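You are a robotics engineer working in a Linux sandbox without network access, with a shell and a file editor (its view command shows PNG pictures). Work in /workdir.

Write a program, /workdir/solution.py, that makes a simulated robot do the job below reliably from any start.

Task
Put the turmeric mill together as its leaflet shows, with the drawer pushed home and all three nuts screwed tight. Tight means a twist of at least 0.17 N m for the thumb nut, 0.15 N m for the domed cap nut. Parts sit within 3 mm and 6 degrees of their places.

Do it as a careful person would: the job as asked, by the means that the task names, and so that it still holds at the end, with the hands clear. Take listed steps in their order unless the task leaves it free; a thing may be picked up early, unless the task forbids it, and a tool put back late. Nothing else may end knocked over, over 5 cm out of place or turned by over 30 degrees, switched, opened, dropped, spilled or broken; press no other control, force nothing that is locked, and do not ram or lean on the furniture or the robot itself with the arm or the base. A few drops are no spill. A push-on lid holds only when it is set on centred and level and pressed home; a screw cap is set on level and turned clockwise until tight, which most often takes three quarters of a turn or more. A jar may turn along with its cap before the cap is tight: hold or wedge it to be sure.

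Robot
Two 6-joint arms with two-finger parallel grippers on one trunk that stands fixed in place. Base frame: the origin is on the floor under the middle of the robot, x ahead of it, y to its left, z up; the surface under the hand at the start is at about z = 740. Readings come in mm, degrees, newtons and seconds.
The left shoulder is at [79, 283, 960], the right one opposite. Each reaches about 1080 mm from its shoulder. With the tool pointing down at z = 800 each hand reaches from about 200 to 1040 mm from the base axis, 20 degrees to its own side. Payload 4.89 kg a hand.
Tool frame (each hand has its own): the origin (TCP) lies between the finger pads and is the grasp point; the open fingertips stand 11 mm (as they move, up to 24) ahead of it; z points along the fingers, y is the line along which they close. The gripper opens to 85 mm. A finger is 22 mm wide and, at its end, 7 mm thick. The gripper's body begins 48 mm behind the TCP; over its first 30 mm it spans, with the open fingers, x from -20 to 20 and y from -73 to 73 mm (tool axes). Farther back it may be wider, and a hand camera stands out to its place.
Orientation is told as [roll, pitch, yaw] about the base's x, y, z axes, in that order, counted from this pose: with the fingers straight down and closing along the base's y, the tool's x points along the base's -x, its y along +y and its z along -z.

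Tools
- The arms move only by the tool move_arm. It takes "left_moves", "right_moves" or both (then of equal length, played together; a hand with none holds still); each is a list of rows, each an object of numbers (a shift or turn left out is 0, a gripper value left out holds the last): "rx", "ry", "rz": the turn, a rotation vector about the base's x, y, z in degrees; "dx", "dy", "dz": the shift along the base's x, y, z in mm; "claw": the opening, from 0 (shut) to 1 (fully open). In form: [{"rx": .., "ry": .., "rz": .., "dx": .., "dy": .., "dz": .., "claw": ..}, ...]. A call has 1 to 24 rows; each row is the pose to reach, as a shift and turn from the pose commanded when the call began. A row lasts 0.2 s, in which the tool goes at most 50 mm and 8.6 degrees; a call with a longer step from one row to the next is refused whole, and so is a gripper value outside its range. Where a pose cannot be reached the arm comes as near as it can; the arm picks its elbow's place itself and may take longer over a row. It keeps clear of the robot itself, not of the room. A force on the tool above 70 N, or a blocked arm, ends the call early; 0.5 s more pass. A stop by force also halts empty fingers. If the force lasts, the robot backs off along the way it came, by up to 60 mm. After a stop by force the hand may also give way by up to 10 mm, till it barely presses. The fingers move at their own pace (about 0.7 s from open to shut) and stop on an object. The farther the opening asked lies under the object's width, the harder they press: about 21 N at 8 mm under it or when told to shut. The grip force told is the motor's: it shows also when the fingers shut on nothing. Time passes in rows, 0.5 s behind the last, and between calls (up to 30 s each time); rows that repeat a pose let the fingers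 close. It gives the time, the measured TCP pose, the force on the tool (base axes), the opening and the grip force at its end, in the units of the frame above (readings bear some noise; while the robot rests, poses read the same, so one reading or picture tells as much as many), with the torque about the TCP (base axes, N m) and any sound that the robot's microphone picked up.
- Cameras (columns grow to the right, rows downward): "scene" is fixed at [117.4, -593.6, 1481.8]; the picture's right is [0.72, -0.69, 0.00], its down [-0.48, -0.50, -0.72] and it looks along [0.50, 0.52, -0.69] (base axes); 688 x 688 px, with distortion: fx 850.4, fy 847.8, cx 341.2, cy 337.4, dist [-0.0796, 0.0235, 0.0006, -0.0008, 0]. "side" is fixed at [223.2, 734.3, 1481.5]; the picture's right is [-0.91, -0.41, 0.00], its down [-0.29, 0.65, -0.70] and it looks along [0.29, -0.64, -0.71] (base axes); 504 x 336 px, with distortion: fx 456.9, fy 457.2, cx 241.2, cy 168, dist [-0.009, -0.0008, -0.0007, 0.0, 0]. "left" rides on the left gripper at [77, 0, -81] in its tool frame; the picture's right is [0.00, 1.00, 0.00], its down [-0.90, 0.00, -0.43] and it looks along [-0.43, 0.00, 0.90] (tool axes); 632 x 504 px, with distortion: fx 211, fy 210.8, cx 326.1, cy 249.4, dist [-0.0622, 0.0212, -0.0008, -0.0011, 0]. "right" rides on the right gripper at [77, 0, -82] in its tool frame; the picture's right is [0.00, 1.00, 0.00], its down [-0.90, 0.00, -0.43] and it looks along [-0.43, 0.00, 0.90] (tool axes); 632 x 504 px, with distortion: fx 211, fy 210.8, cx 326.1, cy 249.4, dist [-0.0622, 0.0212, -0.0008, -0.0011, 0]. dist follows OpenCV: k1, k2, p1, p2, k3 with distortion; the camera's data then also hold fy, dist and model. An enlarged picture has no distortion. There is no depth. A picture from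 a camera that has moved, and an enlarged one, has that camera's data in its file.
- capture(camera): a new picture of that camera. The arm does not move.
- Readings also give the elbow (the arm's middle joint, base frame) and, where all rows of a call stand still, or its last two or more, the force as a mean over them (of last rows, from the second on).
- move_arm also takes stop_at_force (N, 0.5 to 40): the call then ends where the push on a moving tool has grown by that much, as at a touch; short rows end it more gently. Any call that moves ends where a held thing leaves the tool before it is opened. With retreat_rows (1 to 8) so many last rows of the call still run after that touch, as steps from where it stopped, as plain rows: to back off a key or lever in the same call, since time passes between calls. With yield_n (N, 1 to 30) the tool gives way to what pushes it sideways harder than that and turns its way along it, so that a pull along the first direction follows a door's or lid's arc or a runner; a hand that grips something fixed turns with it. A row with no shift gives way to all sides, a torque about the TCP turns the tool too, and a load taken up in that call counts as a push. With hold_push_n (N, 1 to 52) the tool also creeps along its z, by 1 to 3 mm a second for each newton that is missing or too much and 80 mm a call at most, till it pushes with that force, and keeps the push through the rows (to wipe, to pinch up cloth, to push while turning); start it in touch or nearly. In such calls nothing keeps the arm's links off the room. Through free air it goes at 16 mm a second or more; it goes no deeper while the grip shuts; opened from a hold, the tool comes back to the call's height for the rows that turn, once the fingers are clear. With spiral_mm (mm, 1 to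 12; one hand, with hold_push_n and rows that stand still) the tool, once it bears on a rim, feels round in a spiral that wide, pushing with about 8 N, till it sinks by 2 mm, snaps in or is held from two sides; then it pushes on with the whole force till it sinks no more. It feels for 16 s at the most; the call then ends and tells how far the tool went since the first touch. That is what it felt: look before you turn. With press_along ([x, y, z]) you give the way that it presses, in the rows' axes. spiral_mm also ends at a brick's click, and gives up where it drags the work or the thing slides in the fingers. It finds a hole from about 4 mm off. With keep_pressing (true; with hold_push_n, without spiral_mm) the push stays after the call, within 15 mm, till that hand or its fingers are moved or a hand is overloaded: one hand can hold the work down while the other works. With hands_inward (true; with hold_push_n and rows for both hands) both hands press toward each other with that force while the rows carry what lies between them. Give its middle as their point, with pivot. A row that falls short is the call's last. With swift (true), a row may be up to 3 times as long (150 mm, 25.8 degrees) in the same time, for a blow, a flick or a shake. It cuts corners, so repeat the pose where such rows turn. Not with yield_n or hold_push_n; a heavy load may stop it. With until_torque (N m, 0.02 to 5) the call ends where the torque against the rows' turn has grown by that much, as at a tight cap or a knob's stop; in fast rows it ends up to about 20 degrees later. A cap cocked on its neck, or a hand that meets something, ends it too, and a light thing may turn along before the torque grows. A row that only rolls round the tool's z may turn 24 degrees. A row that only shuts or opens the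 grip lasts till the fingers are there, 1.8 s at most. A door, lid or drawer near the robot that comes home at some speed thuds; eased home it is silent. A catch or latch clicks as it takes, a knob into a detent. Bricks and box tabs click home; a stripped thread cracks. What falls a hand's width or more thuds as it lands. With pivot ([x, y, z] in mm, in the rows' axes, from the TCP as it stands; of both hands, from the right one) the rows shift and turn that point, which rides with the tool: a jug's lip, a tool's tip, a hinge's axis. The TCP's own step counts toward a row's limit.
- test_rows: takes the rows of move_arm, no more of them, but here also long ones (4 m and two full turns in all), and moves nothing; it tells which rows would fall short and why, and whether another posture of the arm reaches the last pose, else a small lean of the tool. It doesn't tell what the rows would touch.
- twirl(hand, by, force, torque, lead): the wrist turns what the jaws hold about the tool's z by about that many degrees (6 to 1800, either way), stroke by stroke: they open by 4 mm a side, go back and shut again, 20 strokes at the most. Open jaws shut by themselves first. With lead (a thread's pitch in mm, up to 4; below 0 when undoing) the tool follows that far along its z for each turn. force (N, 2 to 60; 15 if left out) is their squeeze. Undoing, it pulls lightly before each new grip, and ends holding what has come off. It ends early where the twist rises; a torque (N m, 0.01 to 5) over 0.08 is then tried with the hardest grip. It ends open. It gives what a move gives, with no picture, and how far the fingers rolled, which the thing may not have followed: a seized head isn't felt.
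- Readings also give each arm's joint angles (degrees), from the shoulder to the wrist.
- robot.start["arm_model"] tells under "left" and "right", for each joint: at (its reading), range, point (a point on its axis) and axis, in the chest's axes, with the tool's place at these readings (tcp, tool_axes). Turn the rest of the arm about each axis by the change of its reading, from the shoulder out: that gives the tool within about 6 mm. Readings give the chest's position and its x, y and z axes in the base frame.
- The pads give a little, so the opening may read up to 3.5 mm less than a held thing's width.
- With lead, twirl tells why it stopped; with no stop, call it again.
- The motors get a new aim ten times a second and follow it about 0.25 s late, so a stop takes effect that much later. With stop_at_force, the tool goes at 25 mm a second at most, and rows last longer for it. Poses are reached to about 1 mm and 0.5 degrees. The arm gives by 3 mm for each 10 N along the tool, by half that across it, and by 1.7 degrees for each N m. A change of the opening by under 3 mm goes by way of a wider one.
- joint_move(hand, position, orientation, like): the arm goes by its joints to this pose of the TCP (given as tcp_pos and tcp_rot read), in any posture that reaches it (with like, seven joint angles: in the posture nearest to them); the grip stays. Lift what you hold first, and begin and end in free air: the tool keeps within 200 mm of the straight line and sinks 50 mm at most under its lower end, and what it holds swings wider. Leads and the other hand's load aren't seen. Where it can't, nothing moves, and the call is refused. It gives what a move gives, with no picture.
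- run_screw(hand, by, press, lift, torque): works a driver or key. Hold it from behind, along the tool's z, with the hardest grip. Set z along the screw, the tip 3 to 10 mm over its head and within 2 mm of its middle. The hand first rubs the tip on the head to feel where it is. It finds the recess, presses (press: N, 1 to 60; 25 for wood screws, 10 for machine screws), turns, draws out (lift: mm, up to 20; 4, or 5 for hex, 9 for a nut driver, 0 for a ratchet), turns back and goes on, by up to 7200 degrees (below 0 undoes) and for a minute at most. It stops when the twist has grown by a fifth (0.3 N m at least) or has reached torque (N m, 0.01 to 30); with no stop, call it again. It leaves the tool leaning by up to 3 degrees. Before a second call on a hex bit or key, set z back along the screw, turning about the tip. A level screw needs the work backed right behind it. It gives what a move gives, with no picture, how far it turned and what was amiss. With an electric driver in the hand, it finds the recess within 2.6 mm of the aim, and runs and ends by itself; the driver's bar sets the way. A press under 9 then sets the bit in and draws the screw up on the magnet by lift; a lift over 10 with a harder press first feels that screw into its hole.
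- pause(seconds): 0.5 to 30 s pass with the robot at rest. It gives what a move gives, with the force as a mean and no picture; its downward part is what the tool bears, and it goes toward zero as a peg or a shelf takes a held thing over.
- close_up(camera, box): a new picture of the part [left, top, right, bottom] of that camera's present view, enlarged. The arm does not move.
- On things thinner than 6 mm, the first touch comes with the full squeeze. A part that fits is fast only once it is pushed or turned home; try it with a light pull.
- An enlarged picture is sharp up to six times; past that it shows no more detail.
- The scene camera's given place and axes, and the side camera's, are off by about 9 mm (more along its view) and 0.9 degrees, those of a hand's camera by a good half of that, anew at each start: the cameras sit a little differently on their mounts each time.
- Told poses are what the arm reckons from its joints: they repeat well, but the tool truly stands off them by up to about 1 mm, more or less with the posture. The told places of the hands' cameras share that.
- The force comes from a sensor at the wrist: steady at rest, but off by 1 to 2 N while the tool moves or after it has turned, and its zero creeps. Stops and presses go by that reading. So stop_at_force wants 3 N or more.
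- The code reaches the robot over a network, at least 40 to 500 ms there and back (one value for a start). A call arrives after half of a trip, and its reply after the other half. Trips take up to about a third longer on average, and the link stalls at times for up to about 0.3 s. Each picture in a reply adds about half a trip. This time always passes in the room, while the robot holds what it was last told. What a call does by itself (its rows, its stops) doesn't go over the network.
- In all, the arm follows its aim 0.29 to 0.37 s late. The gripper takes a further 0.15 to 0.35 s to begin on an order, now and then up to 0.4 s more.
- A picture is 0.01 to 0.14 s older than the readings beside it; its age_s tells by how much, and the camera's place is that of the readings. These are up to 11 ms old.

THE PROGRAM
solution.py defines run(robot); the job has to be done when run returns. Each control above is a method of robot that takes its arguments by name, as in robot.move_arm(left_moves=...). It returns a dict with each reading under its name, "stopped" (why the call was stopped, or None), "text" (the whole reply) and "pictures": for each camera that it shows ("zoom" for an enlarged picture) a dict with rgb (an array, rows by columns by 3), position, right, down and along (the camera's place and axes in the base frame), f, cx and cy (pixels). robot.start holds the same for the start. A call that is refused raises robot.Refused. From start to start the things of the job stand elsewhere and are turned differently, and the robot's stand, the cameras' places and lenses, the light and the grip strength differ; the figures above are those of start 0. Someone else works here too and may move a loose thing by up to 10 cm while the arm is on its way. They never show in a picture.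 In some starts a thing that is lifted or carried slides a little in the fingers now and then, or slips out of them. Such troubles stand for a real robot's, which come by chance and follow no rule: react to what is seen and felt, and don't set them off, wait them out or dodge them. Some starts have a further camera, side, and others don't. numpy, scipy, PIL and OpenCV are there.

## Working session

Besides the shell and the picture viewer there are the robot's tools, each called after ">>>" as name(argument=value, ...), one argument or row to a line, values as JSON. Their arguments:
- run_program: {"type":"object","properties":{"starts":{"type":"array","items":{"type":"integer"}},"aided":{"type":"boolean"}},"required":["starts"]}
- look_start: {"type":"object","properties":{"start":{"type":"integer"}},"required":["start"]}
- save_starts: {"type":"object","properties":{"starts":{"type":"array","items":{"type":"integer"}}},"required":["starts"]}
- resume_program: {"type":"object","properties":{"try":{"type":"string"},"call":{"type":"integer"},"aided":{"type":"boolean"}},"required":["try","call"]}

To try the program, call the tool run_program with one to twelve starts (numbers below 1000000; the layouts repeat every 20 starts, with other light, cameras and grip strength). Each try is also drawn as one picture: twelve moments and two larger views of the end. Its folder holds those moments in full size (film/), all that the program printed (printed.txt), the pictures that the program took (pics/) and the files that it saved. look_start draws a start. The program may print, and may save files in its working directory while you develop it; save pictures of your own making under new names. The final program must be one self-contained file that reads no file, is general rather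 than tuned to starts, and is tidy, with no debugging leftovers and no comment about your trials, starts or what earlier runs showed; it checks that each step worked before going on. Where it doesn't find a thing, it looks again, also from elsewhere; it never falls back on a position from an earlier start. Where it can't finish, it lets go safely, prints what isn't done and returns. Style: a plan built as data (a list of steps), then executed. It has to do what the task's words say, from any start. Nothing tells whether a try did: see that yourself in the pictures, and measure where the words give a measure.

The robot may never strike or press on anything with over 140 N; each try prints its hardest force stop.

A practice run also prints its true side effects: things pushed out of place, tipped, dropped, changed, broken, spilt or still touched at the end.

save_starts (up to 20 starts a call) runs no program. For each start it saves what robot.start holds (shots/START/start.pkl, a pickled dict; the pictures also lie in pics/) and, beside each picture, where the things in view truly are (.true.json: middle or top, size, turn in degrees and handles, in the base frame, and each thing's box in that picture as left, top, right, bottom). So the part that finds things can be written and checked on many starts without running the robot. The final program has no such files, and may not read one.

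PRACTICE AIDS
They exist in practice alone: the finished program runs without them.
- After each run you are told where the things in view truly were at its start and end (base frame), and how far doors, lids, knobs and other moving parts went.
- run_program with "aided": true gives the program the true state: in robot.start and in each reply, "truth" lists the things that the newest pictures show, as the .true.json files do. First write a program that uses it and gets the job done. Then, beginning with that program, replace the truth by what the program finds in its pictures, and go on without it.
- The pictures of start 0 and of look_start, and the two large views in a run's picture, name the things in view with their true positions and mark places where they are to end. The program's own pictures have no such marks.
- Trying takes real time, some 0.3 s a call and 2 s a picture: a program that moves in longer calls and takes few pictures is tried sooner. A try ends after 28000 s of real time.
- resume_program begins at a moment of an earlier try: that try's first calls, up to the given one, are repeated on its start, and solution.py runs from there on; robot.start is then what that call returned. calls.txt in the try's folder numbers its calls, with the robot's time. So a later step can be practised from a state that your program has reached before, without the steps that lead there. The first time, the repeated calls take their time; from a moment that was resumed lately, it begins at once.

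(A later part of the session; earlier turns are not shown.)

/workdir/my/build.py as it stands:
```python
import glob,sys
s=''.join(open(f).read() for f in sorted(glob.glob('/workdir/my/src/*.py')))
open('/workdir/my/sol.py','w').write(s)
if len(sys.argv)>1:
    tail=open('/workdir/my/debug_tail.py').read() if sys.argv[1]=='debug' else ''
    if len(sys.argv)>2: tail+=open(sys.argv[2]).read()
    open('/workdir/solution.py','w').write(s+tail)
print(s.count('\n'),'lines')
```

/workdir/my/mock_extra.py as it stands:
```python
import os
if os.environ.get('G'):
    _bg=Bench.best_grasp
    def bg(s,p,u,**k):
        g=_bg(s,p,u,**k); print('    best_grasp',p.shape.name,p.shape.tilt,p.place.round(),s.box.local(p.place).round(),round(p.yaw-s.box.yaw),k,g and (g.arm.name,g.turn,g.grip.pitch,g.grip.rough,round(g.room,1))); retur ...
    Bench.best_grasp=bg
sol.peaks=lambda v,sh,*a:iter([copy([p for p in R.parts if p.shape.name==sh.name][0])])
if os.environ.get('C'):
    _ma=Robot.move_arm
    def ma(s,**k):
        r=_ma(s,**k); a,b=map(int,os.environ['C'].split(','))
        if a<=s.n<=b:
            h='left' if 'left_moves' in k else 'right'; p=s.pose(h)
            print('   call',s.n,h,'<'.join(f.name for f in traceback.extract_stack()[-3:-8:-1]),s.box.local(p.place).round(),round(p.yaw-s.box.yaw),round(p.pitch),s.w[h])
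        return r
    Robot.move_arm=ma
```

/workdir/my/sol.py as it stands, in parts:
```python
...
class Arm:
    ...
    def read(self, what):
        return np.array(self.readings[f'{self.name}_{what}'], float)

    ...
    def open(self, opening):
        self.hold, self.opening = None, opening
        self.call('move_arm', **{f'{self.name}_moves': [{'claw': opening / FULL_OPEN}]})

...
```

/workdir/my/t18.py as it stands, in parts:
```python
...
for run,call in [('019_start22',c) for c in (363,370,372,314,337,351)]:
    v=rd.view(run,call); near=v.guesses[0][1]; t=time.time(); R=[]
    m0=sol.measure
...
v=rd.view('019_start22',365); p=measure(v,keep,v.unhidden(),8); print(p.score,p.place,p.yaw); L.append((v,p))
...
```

```bash
cd /workdir/my; cat src/60_job.py src/70_plan.py
```

```text
# ---------------------------------------------------------------- putting the mill together

@dataclass(frozen=True)
class Seat:
    """Where a part goes, in the box's frame."""
    shape: Shape
    height: float          # of its foot, when it has gone in
    entry: float           # the height that its foot has to clear on the way there
    force: float = 4.0
    spot: tuple = (0.0, 0.0)
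    yaws: tuple = tuple(range(0, 360, 15))
    twists: tuple = (0.0,)    # small turns to try if it doesn't go in
    blind: bool = False    # whether the part, in the hand, hides the box from the camera


@dataclass(frozen=True)
class Thread:
    """How a nut is run down."""
    seat: Seat
    height: float          # of its foot, when it is tight
    torque: float          # the least that counts as tight, N m
    stroke: float          # the turn that there is room for
    step: float            # the turn that adds a little to the twist, once the nut is down


DRAWER_FLOOR, DRAWER_LIFT = 12.0, 17.0
DRAWER_START, DRAWER_IN, DRAWER_HOME = -136.0, -62.0, -31.0
KNOB_REACH = 56.0 + 11.0      # from the drawer's middle to the TCP of shut fingers on its knob
NUT_OPENING = 33.0
SEATED_TORQUE, GOAL_TORQUE, TORQUE_NOISE = 0.09, 0.25, 0.02
MOST_TURNS = 45
SEARCH_OFFSETS = [np.zeros(3)] + [radius * heading(angle) for radius, count in ((1.1, 6), (2.2, 8))
                                  for angle in np.arange(count) * 360 / count]


class Job(Bench):
    """The steps of the leaflet."""

    def __init__(self, robot):
        super().__init__(robot)
        self.seated = {}

    def sight(self, arm, blind=False):
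        """Measures the held part and the box from over the box."""
        pose = replace(arm.aim, place=arm.read('tcp_pos'))
        part, held = arm.hold.part, arm.hold.part_at(pose)
        view = arm.look_at(np.vstack([self.box.world(BOX.edges)[:, :3], held.world(held.shape.solid)]))
        seen = measure(view, held, view.unhidden(), 2.4)
        if seen.clarity < 0.35 or gap(seen.place, held.place) > min(1.6 + 0.5 * part.slides, 2.6):
            part.slides += 1
            raise Trouble(f'the {part.shape.name} has slid in the fingers')
        arm.hold = replace(Hold.of(seen, pose), part=part, pitch=arm.hold.pitch)
        if not (blind or self.track_box(arm, view, [held])):
            self.look_at_box(arm, arm.aim.yaw)

    def seat_pose(self, arm, hold, seat):
        """The hand's pose, nearest to its present yaw, with the part in its seat; None if there is none in reach."""
        place = self.box.point(*seat.spot, seat.height)
        poses = [arm.unwound(hold.pose_for(place, self.box.yaw + yaw)) for yaw in seat.yaws]
        poses = [pose for pose in poses
                 if arm.reaches(pose) and arm.reaches(pose.shifted((seat.entry + 10 - seat.height) * UP))]
        return min(poses, key=lambda pose: abs(pose.yaw - arm.aim.yaw), default=None)

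    def can_seat(self, seat):
        def use(arm, hold):
            pose = self.seat_pose(arm, hold, seat)
            return IMPOSSIBLE if pose is None else min(arm.posture(pose)[0], 120) / 40
        return use

    def insert(self, arm, seat, yaw):
        """Lowers the held part into its seat, with the hand at about this yaw, and feels round if it lands high."""
        turn = yaw + arm.hold.turn - self.box.yaw

        def pose(height, offset=np.zeros(3), twist=0.0):
            return arm.unwound(arm.hold.pose_for(self.box.point(*seat.spot, height) + offset, self.box.yaw + turn + twist))

        self.travel(arm, pose(seat.entry + 10))
        self.sight(arm, seat.blind)
        self.travel(arm, pose(seat.entry + 10))
        if seat.entry > seat.height + 50:
            arm.move(pose(seat.entry - 10), step=CAREFUL, feel=seat.force) or arm.move(
                pose(seat.height + 20), step=GENTLE, feel=seat.force)
        tries = [(SEARCH_OFFSETS[0], twist) for twist in seat.twists]
        tries += [(offset, seat.twists[k % len(seat.twists)]) for k, offset in enumerate(SEARCH_OFFSETS[1:])]
        for number, (offset, twist) in enumerate(tries):
            if number:
                arm.move(arm.aim.shifted(3 * UP), pose(foot + 3, offset, twist), step=GENTLE)
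            arm.move(pose(seat.height - 2.5, offset, twist), step=CAREFUL / (2 if number else 1), feel=seat.force)
            foot = arm.hold.part_at(arm.measured()).place[2] - arm.table
            if foot < seat.height + 2.5:
                arm.hold.part.fitted, self.seated[seat] = True, arm.hold.part
                return
        raise Trouble(f'the {seat.shape.name} did not go in')

    def sits(self, arm, part, height):
        """Lifts the hand off a fitted part, and tells whether the part is seen where it should be."""
        part.place[2] = arm.table + height
        for lift in (55, 30):
            arm.move(arm.aim.shifted(lift * UP))
            view = arm.look_at(part.world(np.vstack([part.shape.solid, part.shape.surround])))
            seen = measure(view, part, view.unhidden(), 2.4)
            if seen.clarity > 0.4 and gap(seen.place, part.place) < 2.5:
                return True
        return False

    def unfit(self, part):
        part.fitted = False
        self.seated = {seat: other for seat, other in self.seated.items() if other is not part}

    def leave(self, arm, height):
        """Lets go of a part in its seat. If it then doesn't sit right, the hand takes it again."""
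        pose, hold = arm.aim, arm.hold
        if self.sits(arm, self.let_go(arm), height):
            return
        self.unfit(hold.part)
        arm.move(pose, step=GENTLE, feel=4)
        if abs(arm.shut() - hold.part.shape.grip.width) < 4:
            arm.hold = hold
        else:
            hold.part.lose(pose.place)
        raise Trouble(f'the {hold.part.shape.name} does not sit right')

    def fit(self, seat):
        parts, use = self.loose(seat.shape), self.can_seat(seat)
        if seat.blind:
            self.find_lost()
            grasp = self.best_grasp(parts[0], use)
            self.look_at_box(grasp.arm if grasp else self.arms[0], 0)
        arm = self.fetch(parts, use)
        self.insert(arm, seat, self.seat_pose(arm, arm.hold, seat).yaw)
        self.leave(arm, seat.height)

    # The drawer

    def drawer_path(self, turn):
        """Points that the drawer and the hand pass on their way in, with the hand turned so from the drawer."""
        points = []
        for y in np.linspace(DRAWER_START, DRAWER_IN, 8):
            drawer = Part(DRAWER, self.box.point(0, y, DRAWER_LIFT), self.box.yaw)
            pose = Pose(drawer.point(*DRAWER.grip.spot), drawer.yaw + turn)
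            points += [moved(hand_points(FULL_OPEN), pose.tool, pose.place),
                       drawer.world(DRAWER.solid * [1, 1, 0] - DRAWER_LIFT * UP)]
        return np.vstack(points)

    def clear_way(self):
        """Moves aside what lies before the drawer's opening."""
        path = np.vstack([self.drawer_path(turn) for turn in DRAWER.grip.turns])
        self.keep_free = path[path[:, 2] < TABLE + 60]
        self.find_lost()
        for part in self.loose():
            if part.shape is not DRAWER and clearance(path, part.world(part.shape.solid)) < 8:
                self.set_down(self.fetch([part], any_use))

    def insert_drawer(self):
        def pose(hold, y, z):
            return hold.pose_for(self.box.point(0, y, z), self.box.yaw)

        def use(arm, hold):
            if all(arm.reaches(pose(hold, y, z)) for y, z in ((0, 120), (DRAWER_START, 120), (DRAWER_START, 0))):
                return min(rooms[round(-hold.turn) % 360], GOOD_ROOM)
            return IMPOSSIBLE

        self.clear_way()
        rooms = {turn: clearance(self.drawer_path(turn), self.clutter) for turn in DRAWER.grip.turns}
        arm = self.fetch(self.loose(DRAWER), use)
        self.travel(arm, pose(arm.hold, 0, 120))
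        self.sight(arm)
        self.travel(arm, pose(arm.hold, DRAWER_START, 70))
        if arm.move(arm.unwound(pose(arm.hold, DRAWER_START, DRAWER_LIFT)), step=GENTLE, feel=5):
            raise Trouble('something lies before the box')
        start = arm.aim
        if arm.move(arm.unwound(pose(arm.hold, DRAWER_IN, DRAWER_LIFT)), step=4, feel=5):
            arm.move(start, step=GENTLE)
            raise Trouble('the drawer caught on the box')
        arm.move(arm.unwound(pose(arm.hold, DRAWER_IN, DRAWER_FLOOR - 1)), step=1.5, feel=3)
        self.let_go(arm).fitted, self.keep_free = True, np.zeros((0, 3))
        arm.move(arm.aim.shifted(LOOK_HEIGHT * UP))

    def push_drawer(self):
        """Pushes on the knob with shut fingers, and checks by where they stopped that the drawer is home."""
        def pose(y, z, turn):
            return Pose(self.box.point(0, y - KNOB_REACH, z), self.box.yaw + turn)

        drawer = next(part for part in self.parts if part.shape is DRAWER)
        options = [(arm, turn) for arm in self.arms for turn in DRAWER.grip.turns
                   if arm.reaches(pose(DRAWER_IN - 15, 110, turn))]
        arm, turn = min(options, key=lambda option: (option[0].parked, abs(wrap(
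            self.box.yaw + option[1] - option[0].aim.yaw))))
        self.travel(arm, pose(DRAWER_IN - 15, 110, turn), 0)
        start = arm.unwound(pose(DRAWER_IN - 15, 48, turn))
        if arm.move(start, step=GENTLE, feel=5):
            raise Trouble('something lies before the drawer')
        arm.move(arm.unwound(pose(DRAWER_HOME + 4, 48, turn)), step=3, feel=6)
        stop = arm.read('tcp_pos')
        arm.move(start)
        self.look_at_box(arm, arm.aim.yaw)
        depth = self.box.local(stop)[1] + KNOB_REACH
        drawer.place = self.box.point(0, min(depth, DRAWER_HOME), DRAWER_FLOOR)
        if depth < DRAWER_HOME - 2.5:
            raise Trouble(f'the drawer stands {DRAWER_HOME - depth:.0f} mm out')

    # The nuts

    def stroke(self, arm, thread):
        """The hand's pose on a tight nut at the start of a stroke, and how far it can turn from there."""
        place = self.box.point(*thread.seat.spot, thread.height + thread.seat.shape.grip.spot[2] - 1)
        inward = bearing(self.box.place - place) if any(thread.seat.spot) else arm.posture(Pose(place, 0))[1]
        pose = arm.unwound(Pose(place, inward))
        twist = arm.posture(pose)[2]
        before, after = (min(thread.stroke / 2, WRIST_TWIST - 1 - way * twist) for way in (1, -1))
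        return replace(pose, yaw=pose.yaw + before), before + after

    def can_screw(self, thread):
        def use(arm, hold):
            pose, stroke = self.stroke(arm, thread)
            return stroke / 10 if stroke > 45 and arm.reaches(pose.shifted(30 * UP)) else IMPOSSIBLE
        return use

    def reach_nut(self, thread, back=0.0):
        """Sets open fingers round the nut on its thread, this far past the start of a stroke. Gives the arm."""
        use = self.can_screw(thread)
        arm = max((arm for arm in self.arms if not arm.busy), key=lambda arm: use(arm, None) - arm.parked)
        nut = self.seated[thread.seat]
        if arm.parked:
            self.look_at_box(arm, 0)
        pose = self.stroke(arm, thread)[0]
        pose = Pose(at_height(nut.place, pose.place[2]), pose.yaw - back)
        self.travel(arm, pose.shifted(50 * UP), NUT_OPENING)
        if arm.move(pose, step=GENTLE, feel=5):
            raise Trouble(f'the fingers did not get round the {nut.shape.name}')
        return arm

    def tighten(self, thread):
        """Puts a nut on and runs it down stroke by stroke, till the wrist feels the twist that counts as tight."""
        if thread.seat in self.seated:
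            arm = self.reach_nut(thread)
        else:
            arm = self.fetch(self.loose(thread.seat.shape), self.can_screw(thread))
            self.insert(arm, thread.seat, self.stroke(arm, thread)[0].yaw)
            arm.hold.part.place = arm.hold.part_at(arm.aim).place
        nut, (start, stroke) = self.seated[thread.seat], self.stroke(arm, thread)
        start = replace(start, place=at_height(nut.place, start.place[2]))

        def go_back():
            arm.roll(start.yaw, NUT_OPENING)
            if np.linalg.norm(arm.aim.place - start.place) > 0.4:
                arm.move(start, step=CAREFUL)

        twist, drifts = 0.0, [SEATED_TORQUE]    # the sensor's zero drifts as the wrist turns
        for _ in range(int(MOST_TURNS * 360 / stroke)):
            zero = arm.twist()
            down = arm.roll(start.yaw - stroke, 0, torque=SEATED_TORQUE + max(np.median(drifts[-5:]), 0))
            if abs(arm.opening - nut.shape.grip.width) > 2.5:
                raise Trouble(f'the {nut.shape.name} is not between the fingers')
            drifts += [] if down else [arm.twist() - zero]
            go_back()
            if down:
                twist = self.wrench(arm, thread, stroke)
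                if twist > thread.torque + TORQUE_NOISE:
                    break
                go_back()
        else:
            raise Trouble(f'the {nut.shape.name} did not come tight')
        if not self.sits(arm, nut, thread.height):
            raise Trouble(f'the {nut.shape.name} is not all the way down')

    @staticmethod
    def wrench(arm, thread, stroke):
        """Turns a nut on in small steps, till it is well tight or the fingers slip. Gives the greatest twist."""
        twists = [arm.twist(3)]
        for turned in np.arange(thread.step, stroke, thread.step):
            arm.roll(arm.aim.yaw - thread.step, 0)
            twists.append(arm.twist())
            peak = max(twists) - twists[0]
            slipped = peak > thread.torque + TORQUE_NOISE and twists[-1] < max(twists) - 0.07
            if peak > GOAL_TORQUE or slipped or (turned > 45 and peak < 0.05):
                break
        arm.open(NUT_OPENING)
        return float(max(twists - np.linspace(twists[0], arm.twist(3), len(twists))))

    # The crank

    def knob_pose(self, crank):
        """The pose in which a hand holds the crank's knob from the side."""
        pose = Pose(crank.point(KNOB_X, 0, KNOB.grip.spot[2]), crank.yaw + 180, 60)
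        return pose.shifted(-14 * pose.tool[:, 2])

    def fit_crank(self, seat, thread):
        """Sets the crank on the shaft. It would tip by itself, so the other hand holds its knob till the nut is on."""
        def toward_helper(arm):
            return replace(seat, yaws=(-90 * arm.side - self.box.yaw,))

        def crank_use(worker):
            knob = self.knob_pose(Part(CRANK, self.box.point(0, 0, seat.height), -90 * worker.side))

            def use(arm, hold):
                if arm is not worker or abs(wrap(hold.turn)) > 90 or not self.other(arm).reaches(knob):
                    return IMPOSSIBLE
                return self.can_seat(toward_helper(arm))(arm, hold) + self.can_screw(thread)(arm, hold)
            return use

        def nut_use(worker):
            def use(arm, hold):
                own_side = arm.side * (hold.part.place[1] - self.box.place[1]) > -30
                return 0.0 if arm is worker and own_side else IMPOSSIBLE
            return use

        def fitness(arm):
            able = crank_use(arm)(arm, Hold(crank, -np.array(CRANK.grip.spot), 0, 0))
            return able + 30 * self.handy(crank, crank_use(arm)) + 20 * self.handy(nut, nut_use(arm))

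        self.find_lost()
        (crank,), (nut,) = self.loose(CRANK), self.loose(CAP_NUT)
        if nut.shape.tilt:
            self.set_down(self.fetch([nut], any_use))
        arm = max(self.arms, key=fitness)
        if not self.handy(nut, nut_use(arm)):
            self.set_down(self.fetch([nut], any_use), nut_use(arm))
        self.fetch([crank], crank_use(arm))
        self.insert(arm, seat, self.seat_pose(arm, arm.hold, toward_helper(arm)).yaw)
        self.hand_over(arm)

    def hand_over(self, arm):
        helper = self.other(arm)
        crank = arm.hold.part_at(arm.measured())
        pose = helper.unwound(self.knob_pose(crank))
        arm.busy = True
        try:
            self.travel(helper, pose.shifted(-120 * pose.tool[:, 2]), KNOB.grip.opening)
        finally:
            arm.busy, helper.busy = False, True
        try:
            helper.move(pose.shifted(-50 * pose.tool[:, 2]))
            if helper.move(pose, step=GENTLE, feel=6) or abs(helper.shut() - KNOB.grip.width) > 3:
                raise Trouble('the other hand did not get hold of the knob')
            self.leave(arm, crank.place[2] - arm.table)
        except Trouble:
            self.release_knob()
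            raise

    def fasten_crank(self, seat, thread):
        """Screws the cap nut on. If it has got beyond the one free hand, the crank comes off again to free the other."""
        if seat not in self.seated:
            self.fit_crank(seat, thread)
        try:
            self.tighten(thread)
        except Missing:
            self.take_crank_off(self.seated[seat])
            raise

    def take_crank_off(self, crank):
        arm = min(self.arms, key=lambda arm: arm.busy)
        if arm.hold:
            self.set_down(arm)
        pose = arm.unwound(Pose(crank.point(*CRANK.grip.spot), crank.yaw))
        self.travel(arm, pose.shifted(55 * UP), CRANK.grip.opening)
        if arm.move(pose, step=GENTLE, feel=5) or abs(arm.shut() - CRANK.grip.width) > 3:
            raise Trouble('the fingers did not get round the crank')
        self.unfit(crank)
        arm.hold = Hold.of(crank, pose)
        self.release_knob()
        self.set_down(arm)

    def release_knob(self):
        for arm in self.arms:
            if arm.busy:
                arm.open(KNOB.grip.opening)
                arm.move(arm.aim.shifted(-120 * arm.aim.tool[:, 2]))
                arm.busy = False
                self.park(arm)

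    def measure_crank(self, arm, crank):
        """Looks down on the fitted crank and notes which way it points."""
        poses = [arm.unwound(Pose(self.box.point(0, 0, 290), crank.yaw + turn)) for turn in (90, -90, 120, -120, 180, 0)]
        pose = min([pose for pose in poses if arm.reaches(pose)][:2], key=lambda pose: abs(pose.yaw - arm.aim.yaw))
        self.travel(arm, pose, FULL_OPEN)
        view = arm.look_at(crank.world(disc(CRANK.radius, 20, step=30)))
        mask = view.unhidden()
        guess = next(peaks(view, CRANK_ARM, crank.place[:2] - 2, crank.place[:2] + 2, 1.0, mask, crank.place[2], 1), crank)
        seen = measure(view, Part(CRANK_ARM, crank.place, guess.yaw), mask, 1.8)
        if seen.score < 0.3 or gap(seen.place, crank.place) > 4:
            raise Trouble('the crank does not sit right')
        crank.yaw = seen.yaw

    def point_crank(self, seat, thread):
        """Swings the crank, which turns freely with the shaft and the tight nut, to where the leaflet shows it."""
        self.release_knob()
        crank, arm = self.seated[seat], min(self.arms, key=lambda arm: arm.parked)
        for _ in range(6):
            self.measure_crank(arm, crank)
            miss = wrap(crank.yaw - self.box.yaw)
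            if abs(miss) < 2:
                return
            stroke = self.stroke(arm, thread)[1]
            swing = float(np.clip(miss, -stroke, stroke))
            arm = self.reach_nut(thread, (stroke - swing) / 2)
            arm.roll(arm.aim.yaw - swing, 0, max(abs(swing) / 20, 4.0))
            arm.open(NUT_OPENING)
            crank.yaw -= swing
        raise Trouble('the crank does not point the right way')

    # After trouble, and at the end

    def recover(self):
        """Puts down what a hand has in it and lifts the hands off the work, but for one that holds the knob."""
        for arm in self.arms:
            if arm.hold:
                self.unfit(arm.hold.part)
                self.set_down(arm)
            elif not (arm.busy or arm.parked):
                arm.open(min(arm.opening + 10, FULL_OPEN))
                arm.move(arm.aim.at(max(arm.aim.place[2], TABLE + 240)))

    def clear_hands(self):
        self.release_knob()
        for arm in self.arms:
            if not arm.parked:
                self.park(arm)


# ---------------------------------------------------------------- the plan

NEAR_STUD = Thread(Seat(THUMB_NUT, 88, 94, 4, (-56, -56)), 82, 0.17, 90, 4)
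FAR_STUD = Thread(Seat(THUMB_NUT, 88, 94, 4, (56, 56)), 82, 0.17, 90, 4)
SHAFT_END = Thread(Seat(CAP_NUT, 179, 186, 4), 173, 0.15, 230, 9)
SHAFT_HEX = Seat(CRANK, 163, 186, 3, twists=(0, 28, -14, 14))

PLAN = [
    ('find the box', Job.find_box),
    ('calibrate the cameras', Job.calibrate_cameras),
    ('find the front of the box', Job.find_front),
    ('find the parts', Job.find_parts),
    ('slide the drawer in', Job.insert_drawer),
    ('push the drawer home', Job.push_drawer),
    ('set the ring burr in', Job.fit, Seat(RING, 60, 78)),
    ('stand the burr shaft in it', Job.fit, Seat(SHAFT, 60, 90)),
    ('set the hopper on its studs', Job.fit, Seat(HOPPER, 78, 186, yaws=(45, 225), twists=(0, 0.8, -0.8), blind=True)),
    ('screw the first thumb nut tight', Job.tighten, NEAR_STUD),
    ('screw the second thumb nut tight', Job.tighten, FAR_STUD),
    ('put the lid on', Job.fit, Seat(LID, 123, 186)),
    ('put the collar on', Job.fit, Seat(COLLAR, 149, 186)),
    ('put the crank on', Job.fit_crank, SHAFT_HEX, SHAFT_END),
    ('screw the cap nut tight', Job.fasten_crank, SHAFT_HEX, SHAFT_END),
    ('point the crank as the leaflet shows', Job.point_crank, SHAFT_HEX, SHAFT_END),
]
TRIES = 8


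def attempt(job, name, action, *arguments):
    """Does one step, trying again after trouble. Tells whether it is done."""
    for _ in range(TRIES):
        try:
            action(job, *arguments)
            return True
        except Exception as trouble:
            print(f'Could not {name}: {trouble}.')
            try:
                job.recover()
            except Exception as more:
                print(f'While backing off: {more}.')
    return False


def run(robot):
    job = Job(robot)
    done = 0
    while done < len(PLAN) and attempt(job, *PLAN[done]):
        done += 1
    attempt(job, 'take the hands clear', Job.clear_hands)
    left = [name for name, *_ in PLAN[done:]]
    print(f'Not done: {"; ".join(left)}.' if left else 'The mill is put together.')
```

```bash
cd /workdir/my; python3 build.py; python3 - <<'E'
import re
s=open('t18.py').read()
s=s.replace("near=v.guesses[0][1];","near=np.array(N[call]+[740.1]);").replace("L=[]\n","L=[]; N={363:[771,-125],370:[771,-125],372:[771,-125],314:[844,-130],337:[737,-131],351:[770,-133]}\n",1)
open('t18.py','w').write(s)
E
python3 t18.py
```

```text
1928 lines
363 [(79, 90, 4, 0.8, 78.2), (79, -90, 177, 0.5, -1.2), (0.0, 0, 83, 0.49, -17.7), (79, -90, 268, 0.08, -53.5)] [ 795.  -200.5  740.1] 4.5
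370 [(79, 90, 4, 0.79, 78.3), (0.0, 0, 83, 0.5, -17.6), (79, -90, 177, 0.41, -6.9), (79, -90, 269, 0.09, -49.4)] [ 795.2 -200.3  740.1] 4.6
372 [(79, 90, 4, 0.86, 82.8), (0.0, 0, 87, 0.47, -25.4), (79, -90, 177, 0.46, -4.4), (79, -90, 265, 0.17, -49.0)] [ 795.1 -200.6  740.1] 6.2
314 [(0.0, 0, 226, 0.84, 37.9), (79, -90, 25, 0.5, -23.6), (79, 90, 181, 0.31, -40.4), (79, 90, 362, 0.23, -100.8)] [ 843.7 -130.5  740.1] 5.4
337 [(0.0, 0, 308, 0.87, 41.5), (79, 90, 358, 0.57, -13.4), (79, -90, 176, 0.54, 8.2), (79, 90, 449, 0.23, -47.0)] [ 737.4 -130.8  740.1] 4.7
351 [(0.0, 0, 307, 0.92, 52.2), (79, -90, 177, 0.41, -3.3), (79, 90, 178, 0.37, -21.1), (79, -90, 453, 0.15, -116.7)] [ 770.3 -132.9  740.1] 4.4
0.7781953558112453 [ 795.32154156 -200.85047911  740.1       ] 3.953331072910381
Grip(spot=(np.float64(7.509561743055899), 0, np.float64(28.833646451958522)), width=23.7, opening=45, turns=(180,), pitch=np.float64(26.333333333333332), ahead=0.0, rough=False) lowest before 2.0152100036307203 after 7.010292155521302 Pose(place=array([ 76.5       , -15.18628835,  30.60203134]), yaw=270, pitch=np.float64(-52.66666666666667))
Grip(spot=(np.float64(7.509561743055899), 0, np.float64(28.833646451958522)), width=23.7, opening=45, turns=(180,), pitch=np.float64(26.333333333333332), ahead=0.0, rough=False) lowest before 2.0152100036307203 after 7.010292155521302 Pose(place=array([76.5       , 15.18628835, 30.60203134]), yaw=90, pitch=np.float64(-52.66666666666667))
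```

View /workdir/my/a.jpg

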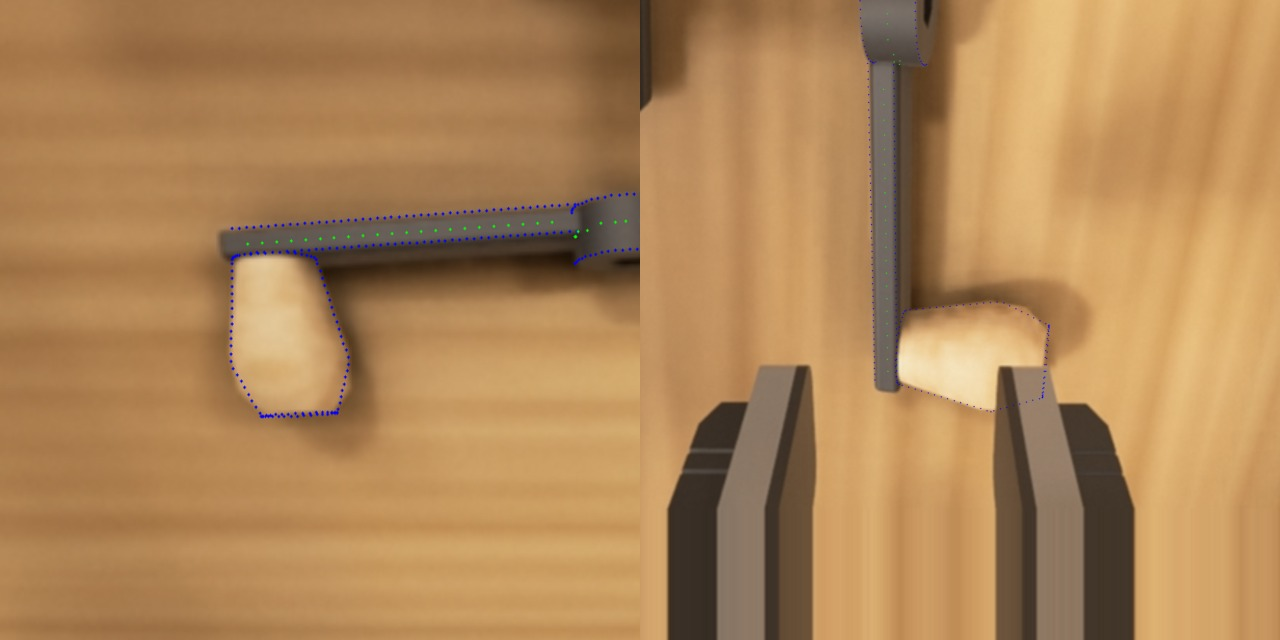

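```bash
cd /workdir/my; cat mk.sh; (python3 t17.py 2>&1 | tail -8) ; DROP='crank' python3 mock.py 0 2 5 7 2>&1 | tail -30
```

```text
cd /workdir/my; (python3 mock.py 0 1 2 3 4 5 6 7 8 9 > m1.txt 2>&1 & python3 mock.py 10 11 12 13 14 15 16 17 18 19 > m2.txt 2>&1; wait); cat m1.txt m2.txt | sed 's/np.float64//g' | python3 -c "
import sys,re
out=[]
for l in sys.stdin:
    l=l.rstrip()
    if l.startswith('=='): n=l.split()[1]; l=l[len(n)+3:].strip(); msgs=[]
    if '{' in l:
        d=eval(l[l.index('{'):]); d={k:v for k,v in d.items() if v[0]<2.5}
        if d or msgs: print(n,msgs[:3],l[:l.index('{')].strip(),str(d)[:200])
    elif not re.search('slipped out|^ *drop|put together',l) and l not in msgs: msgs.append(l)
"
ok  thumb nut 1:49 t180 y81 good (180, 350, (0.99), (0.99), 55.0) bad (0.0, 0, (1.0), (1.0), 24.3) 0.4s
ok  thumb nut 1:62 t90 y59 good (90, 61, (0.52), (0.52), -2.0) bad (180, 292, (0.55), (0.55), -14.1) 0.6s
ok  thumb nut 1:73 t0 y59 good (0.0, 0, (1.0), (1.0), 25.1) bad (180, 79, (0.47), (0.47), -8.6) 0.6s
ok  thumb nut 16:38 t90 y81 good (90, 80, (0.79), (0.79), 17.6) bad (90, 261, (0.32), (0.63), 6.2) 0.4s
ok  thumb nut 16:53 t180 y81 good (180, 62, (1.0), (1.0), 60.7) bad (0.0, 0, (1.0), (1.0), 26.5) 0.3s
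ok  thumb nut 16:67 t90 y99 good (90, 100, (0.64), (0.64), 8.3) bad (90, 281, (0.11), (0.48), -6.0) 0.3s
ok  thumb nut 16:78 t0 y100 good (0.0, 0, (1.0), (1.0), 28.7) bad (180, 349, (0.47), (0.47), -5.9) 0.3s
ok  thumb nut 6:95 t0 yNone good (0.0, 0, (0.99), (0.99), 19.6) bad (180, 362, (0.47), (0.47), -13.9) 0.5s
== 0    drop crank 79 [ 713. -195.  740.] -165
Could not put the crank on: the crank has slipped out of the fingers.
The mill is put together.
   clock 707 calls 369 picks 13 cpu 12 {'screw the firs|hand-hopper': (3.5, 154), 'screw the seco|hand-hopper': (3.5, 223), 'put the crank |hand-collar': (3.9, 297), 'put the crank |hand-crank': (3.7, 283)}
== 2    drop crank 79 [ 816. -155.  740.] 113
Could not put the crank on: the crank has slipped out of the fingers.
The mill is put together.
   clock 713 calls 368 picks 13 cpu 11 {'screw the firs|hand-hopper': (3.5, 155), 'screw the seco|hand-hopper': (3.5, 224), 'put the crank |hand-crank': (3.7, 284)}
== 5    drop crank 79 [469.  68. 740.] 6
Could not put the crank on: the crank has slipped out of the fingers.
The mill is put together.
   clock 749 calls 378 picks 14 cpu 9 {'set the ring b|hand-box': (3.8, 62), 'screw the firs|hand-hopper': (3.5, 153), 'screw the seco|hand-hopper': (3.5, 222), 'put the crank |hand-collar': (3.5, 312), 'put the crank |hand-crank': (3.7, 293)}
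== 7    drop crank 79 [653. 200. 740.] 99
Could not put the crank on: the crank has slipped out of the fingers.
The mill is put together.
   clock 708 calls 368 picks 13 cpu 17 {'set the ring b|hand-box': (3.8, 52), 'screw the firs|hand-hopper': (3.5, 144), 'screw the seco|hand-hopper': (3.5, 213), 'put the crank |hand-collar': (3.7, 302), 'put the crank |hand-crank': (3.7, 284)}
```

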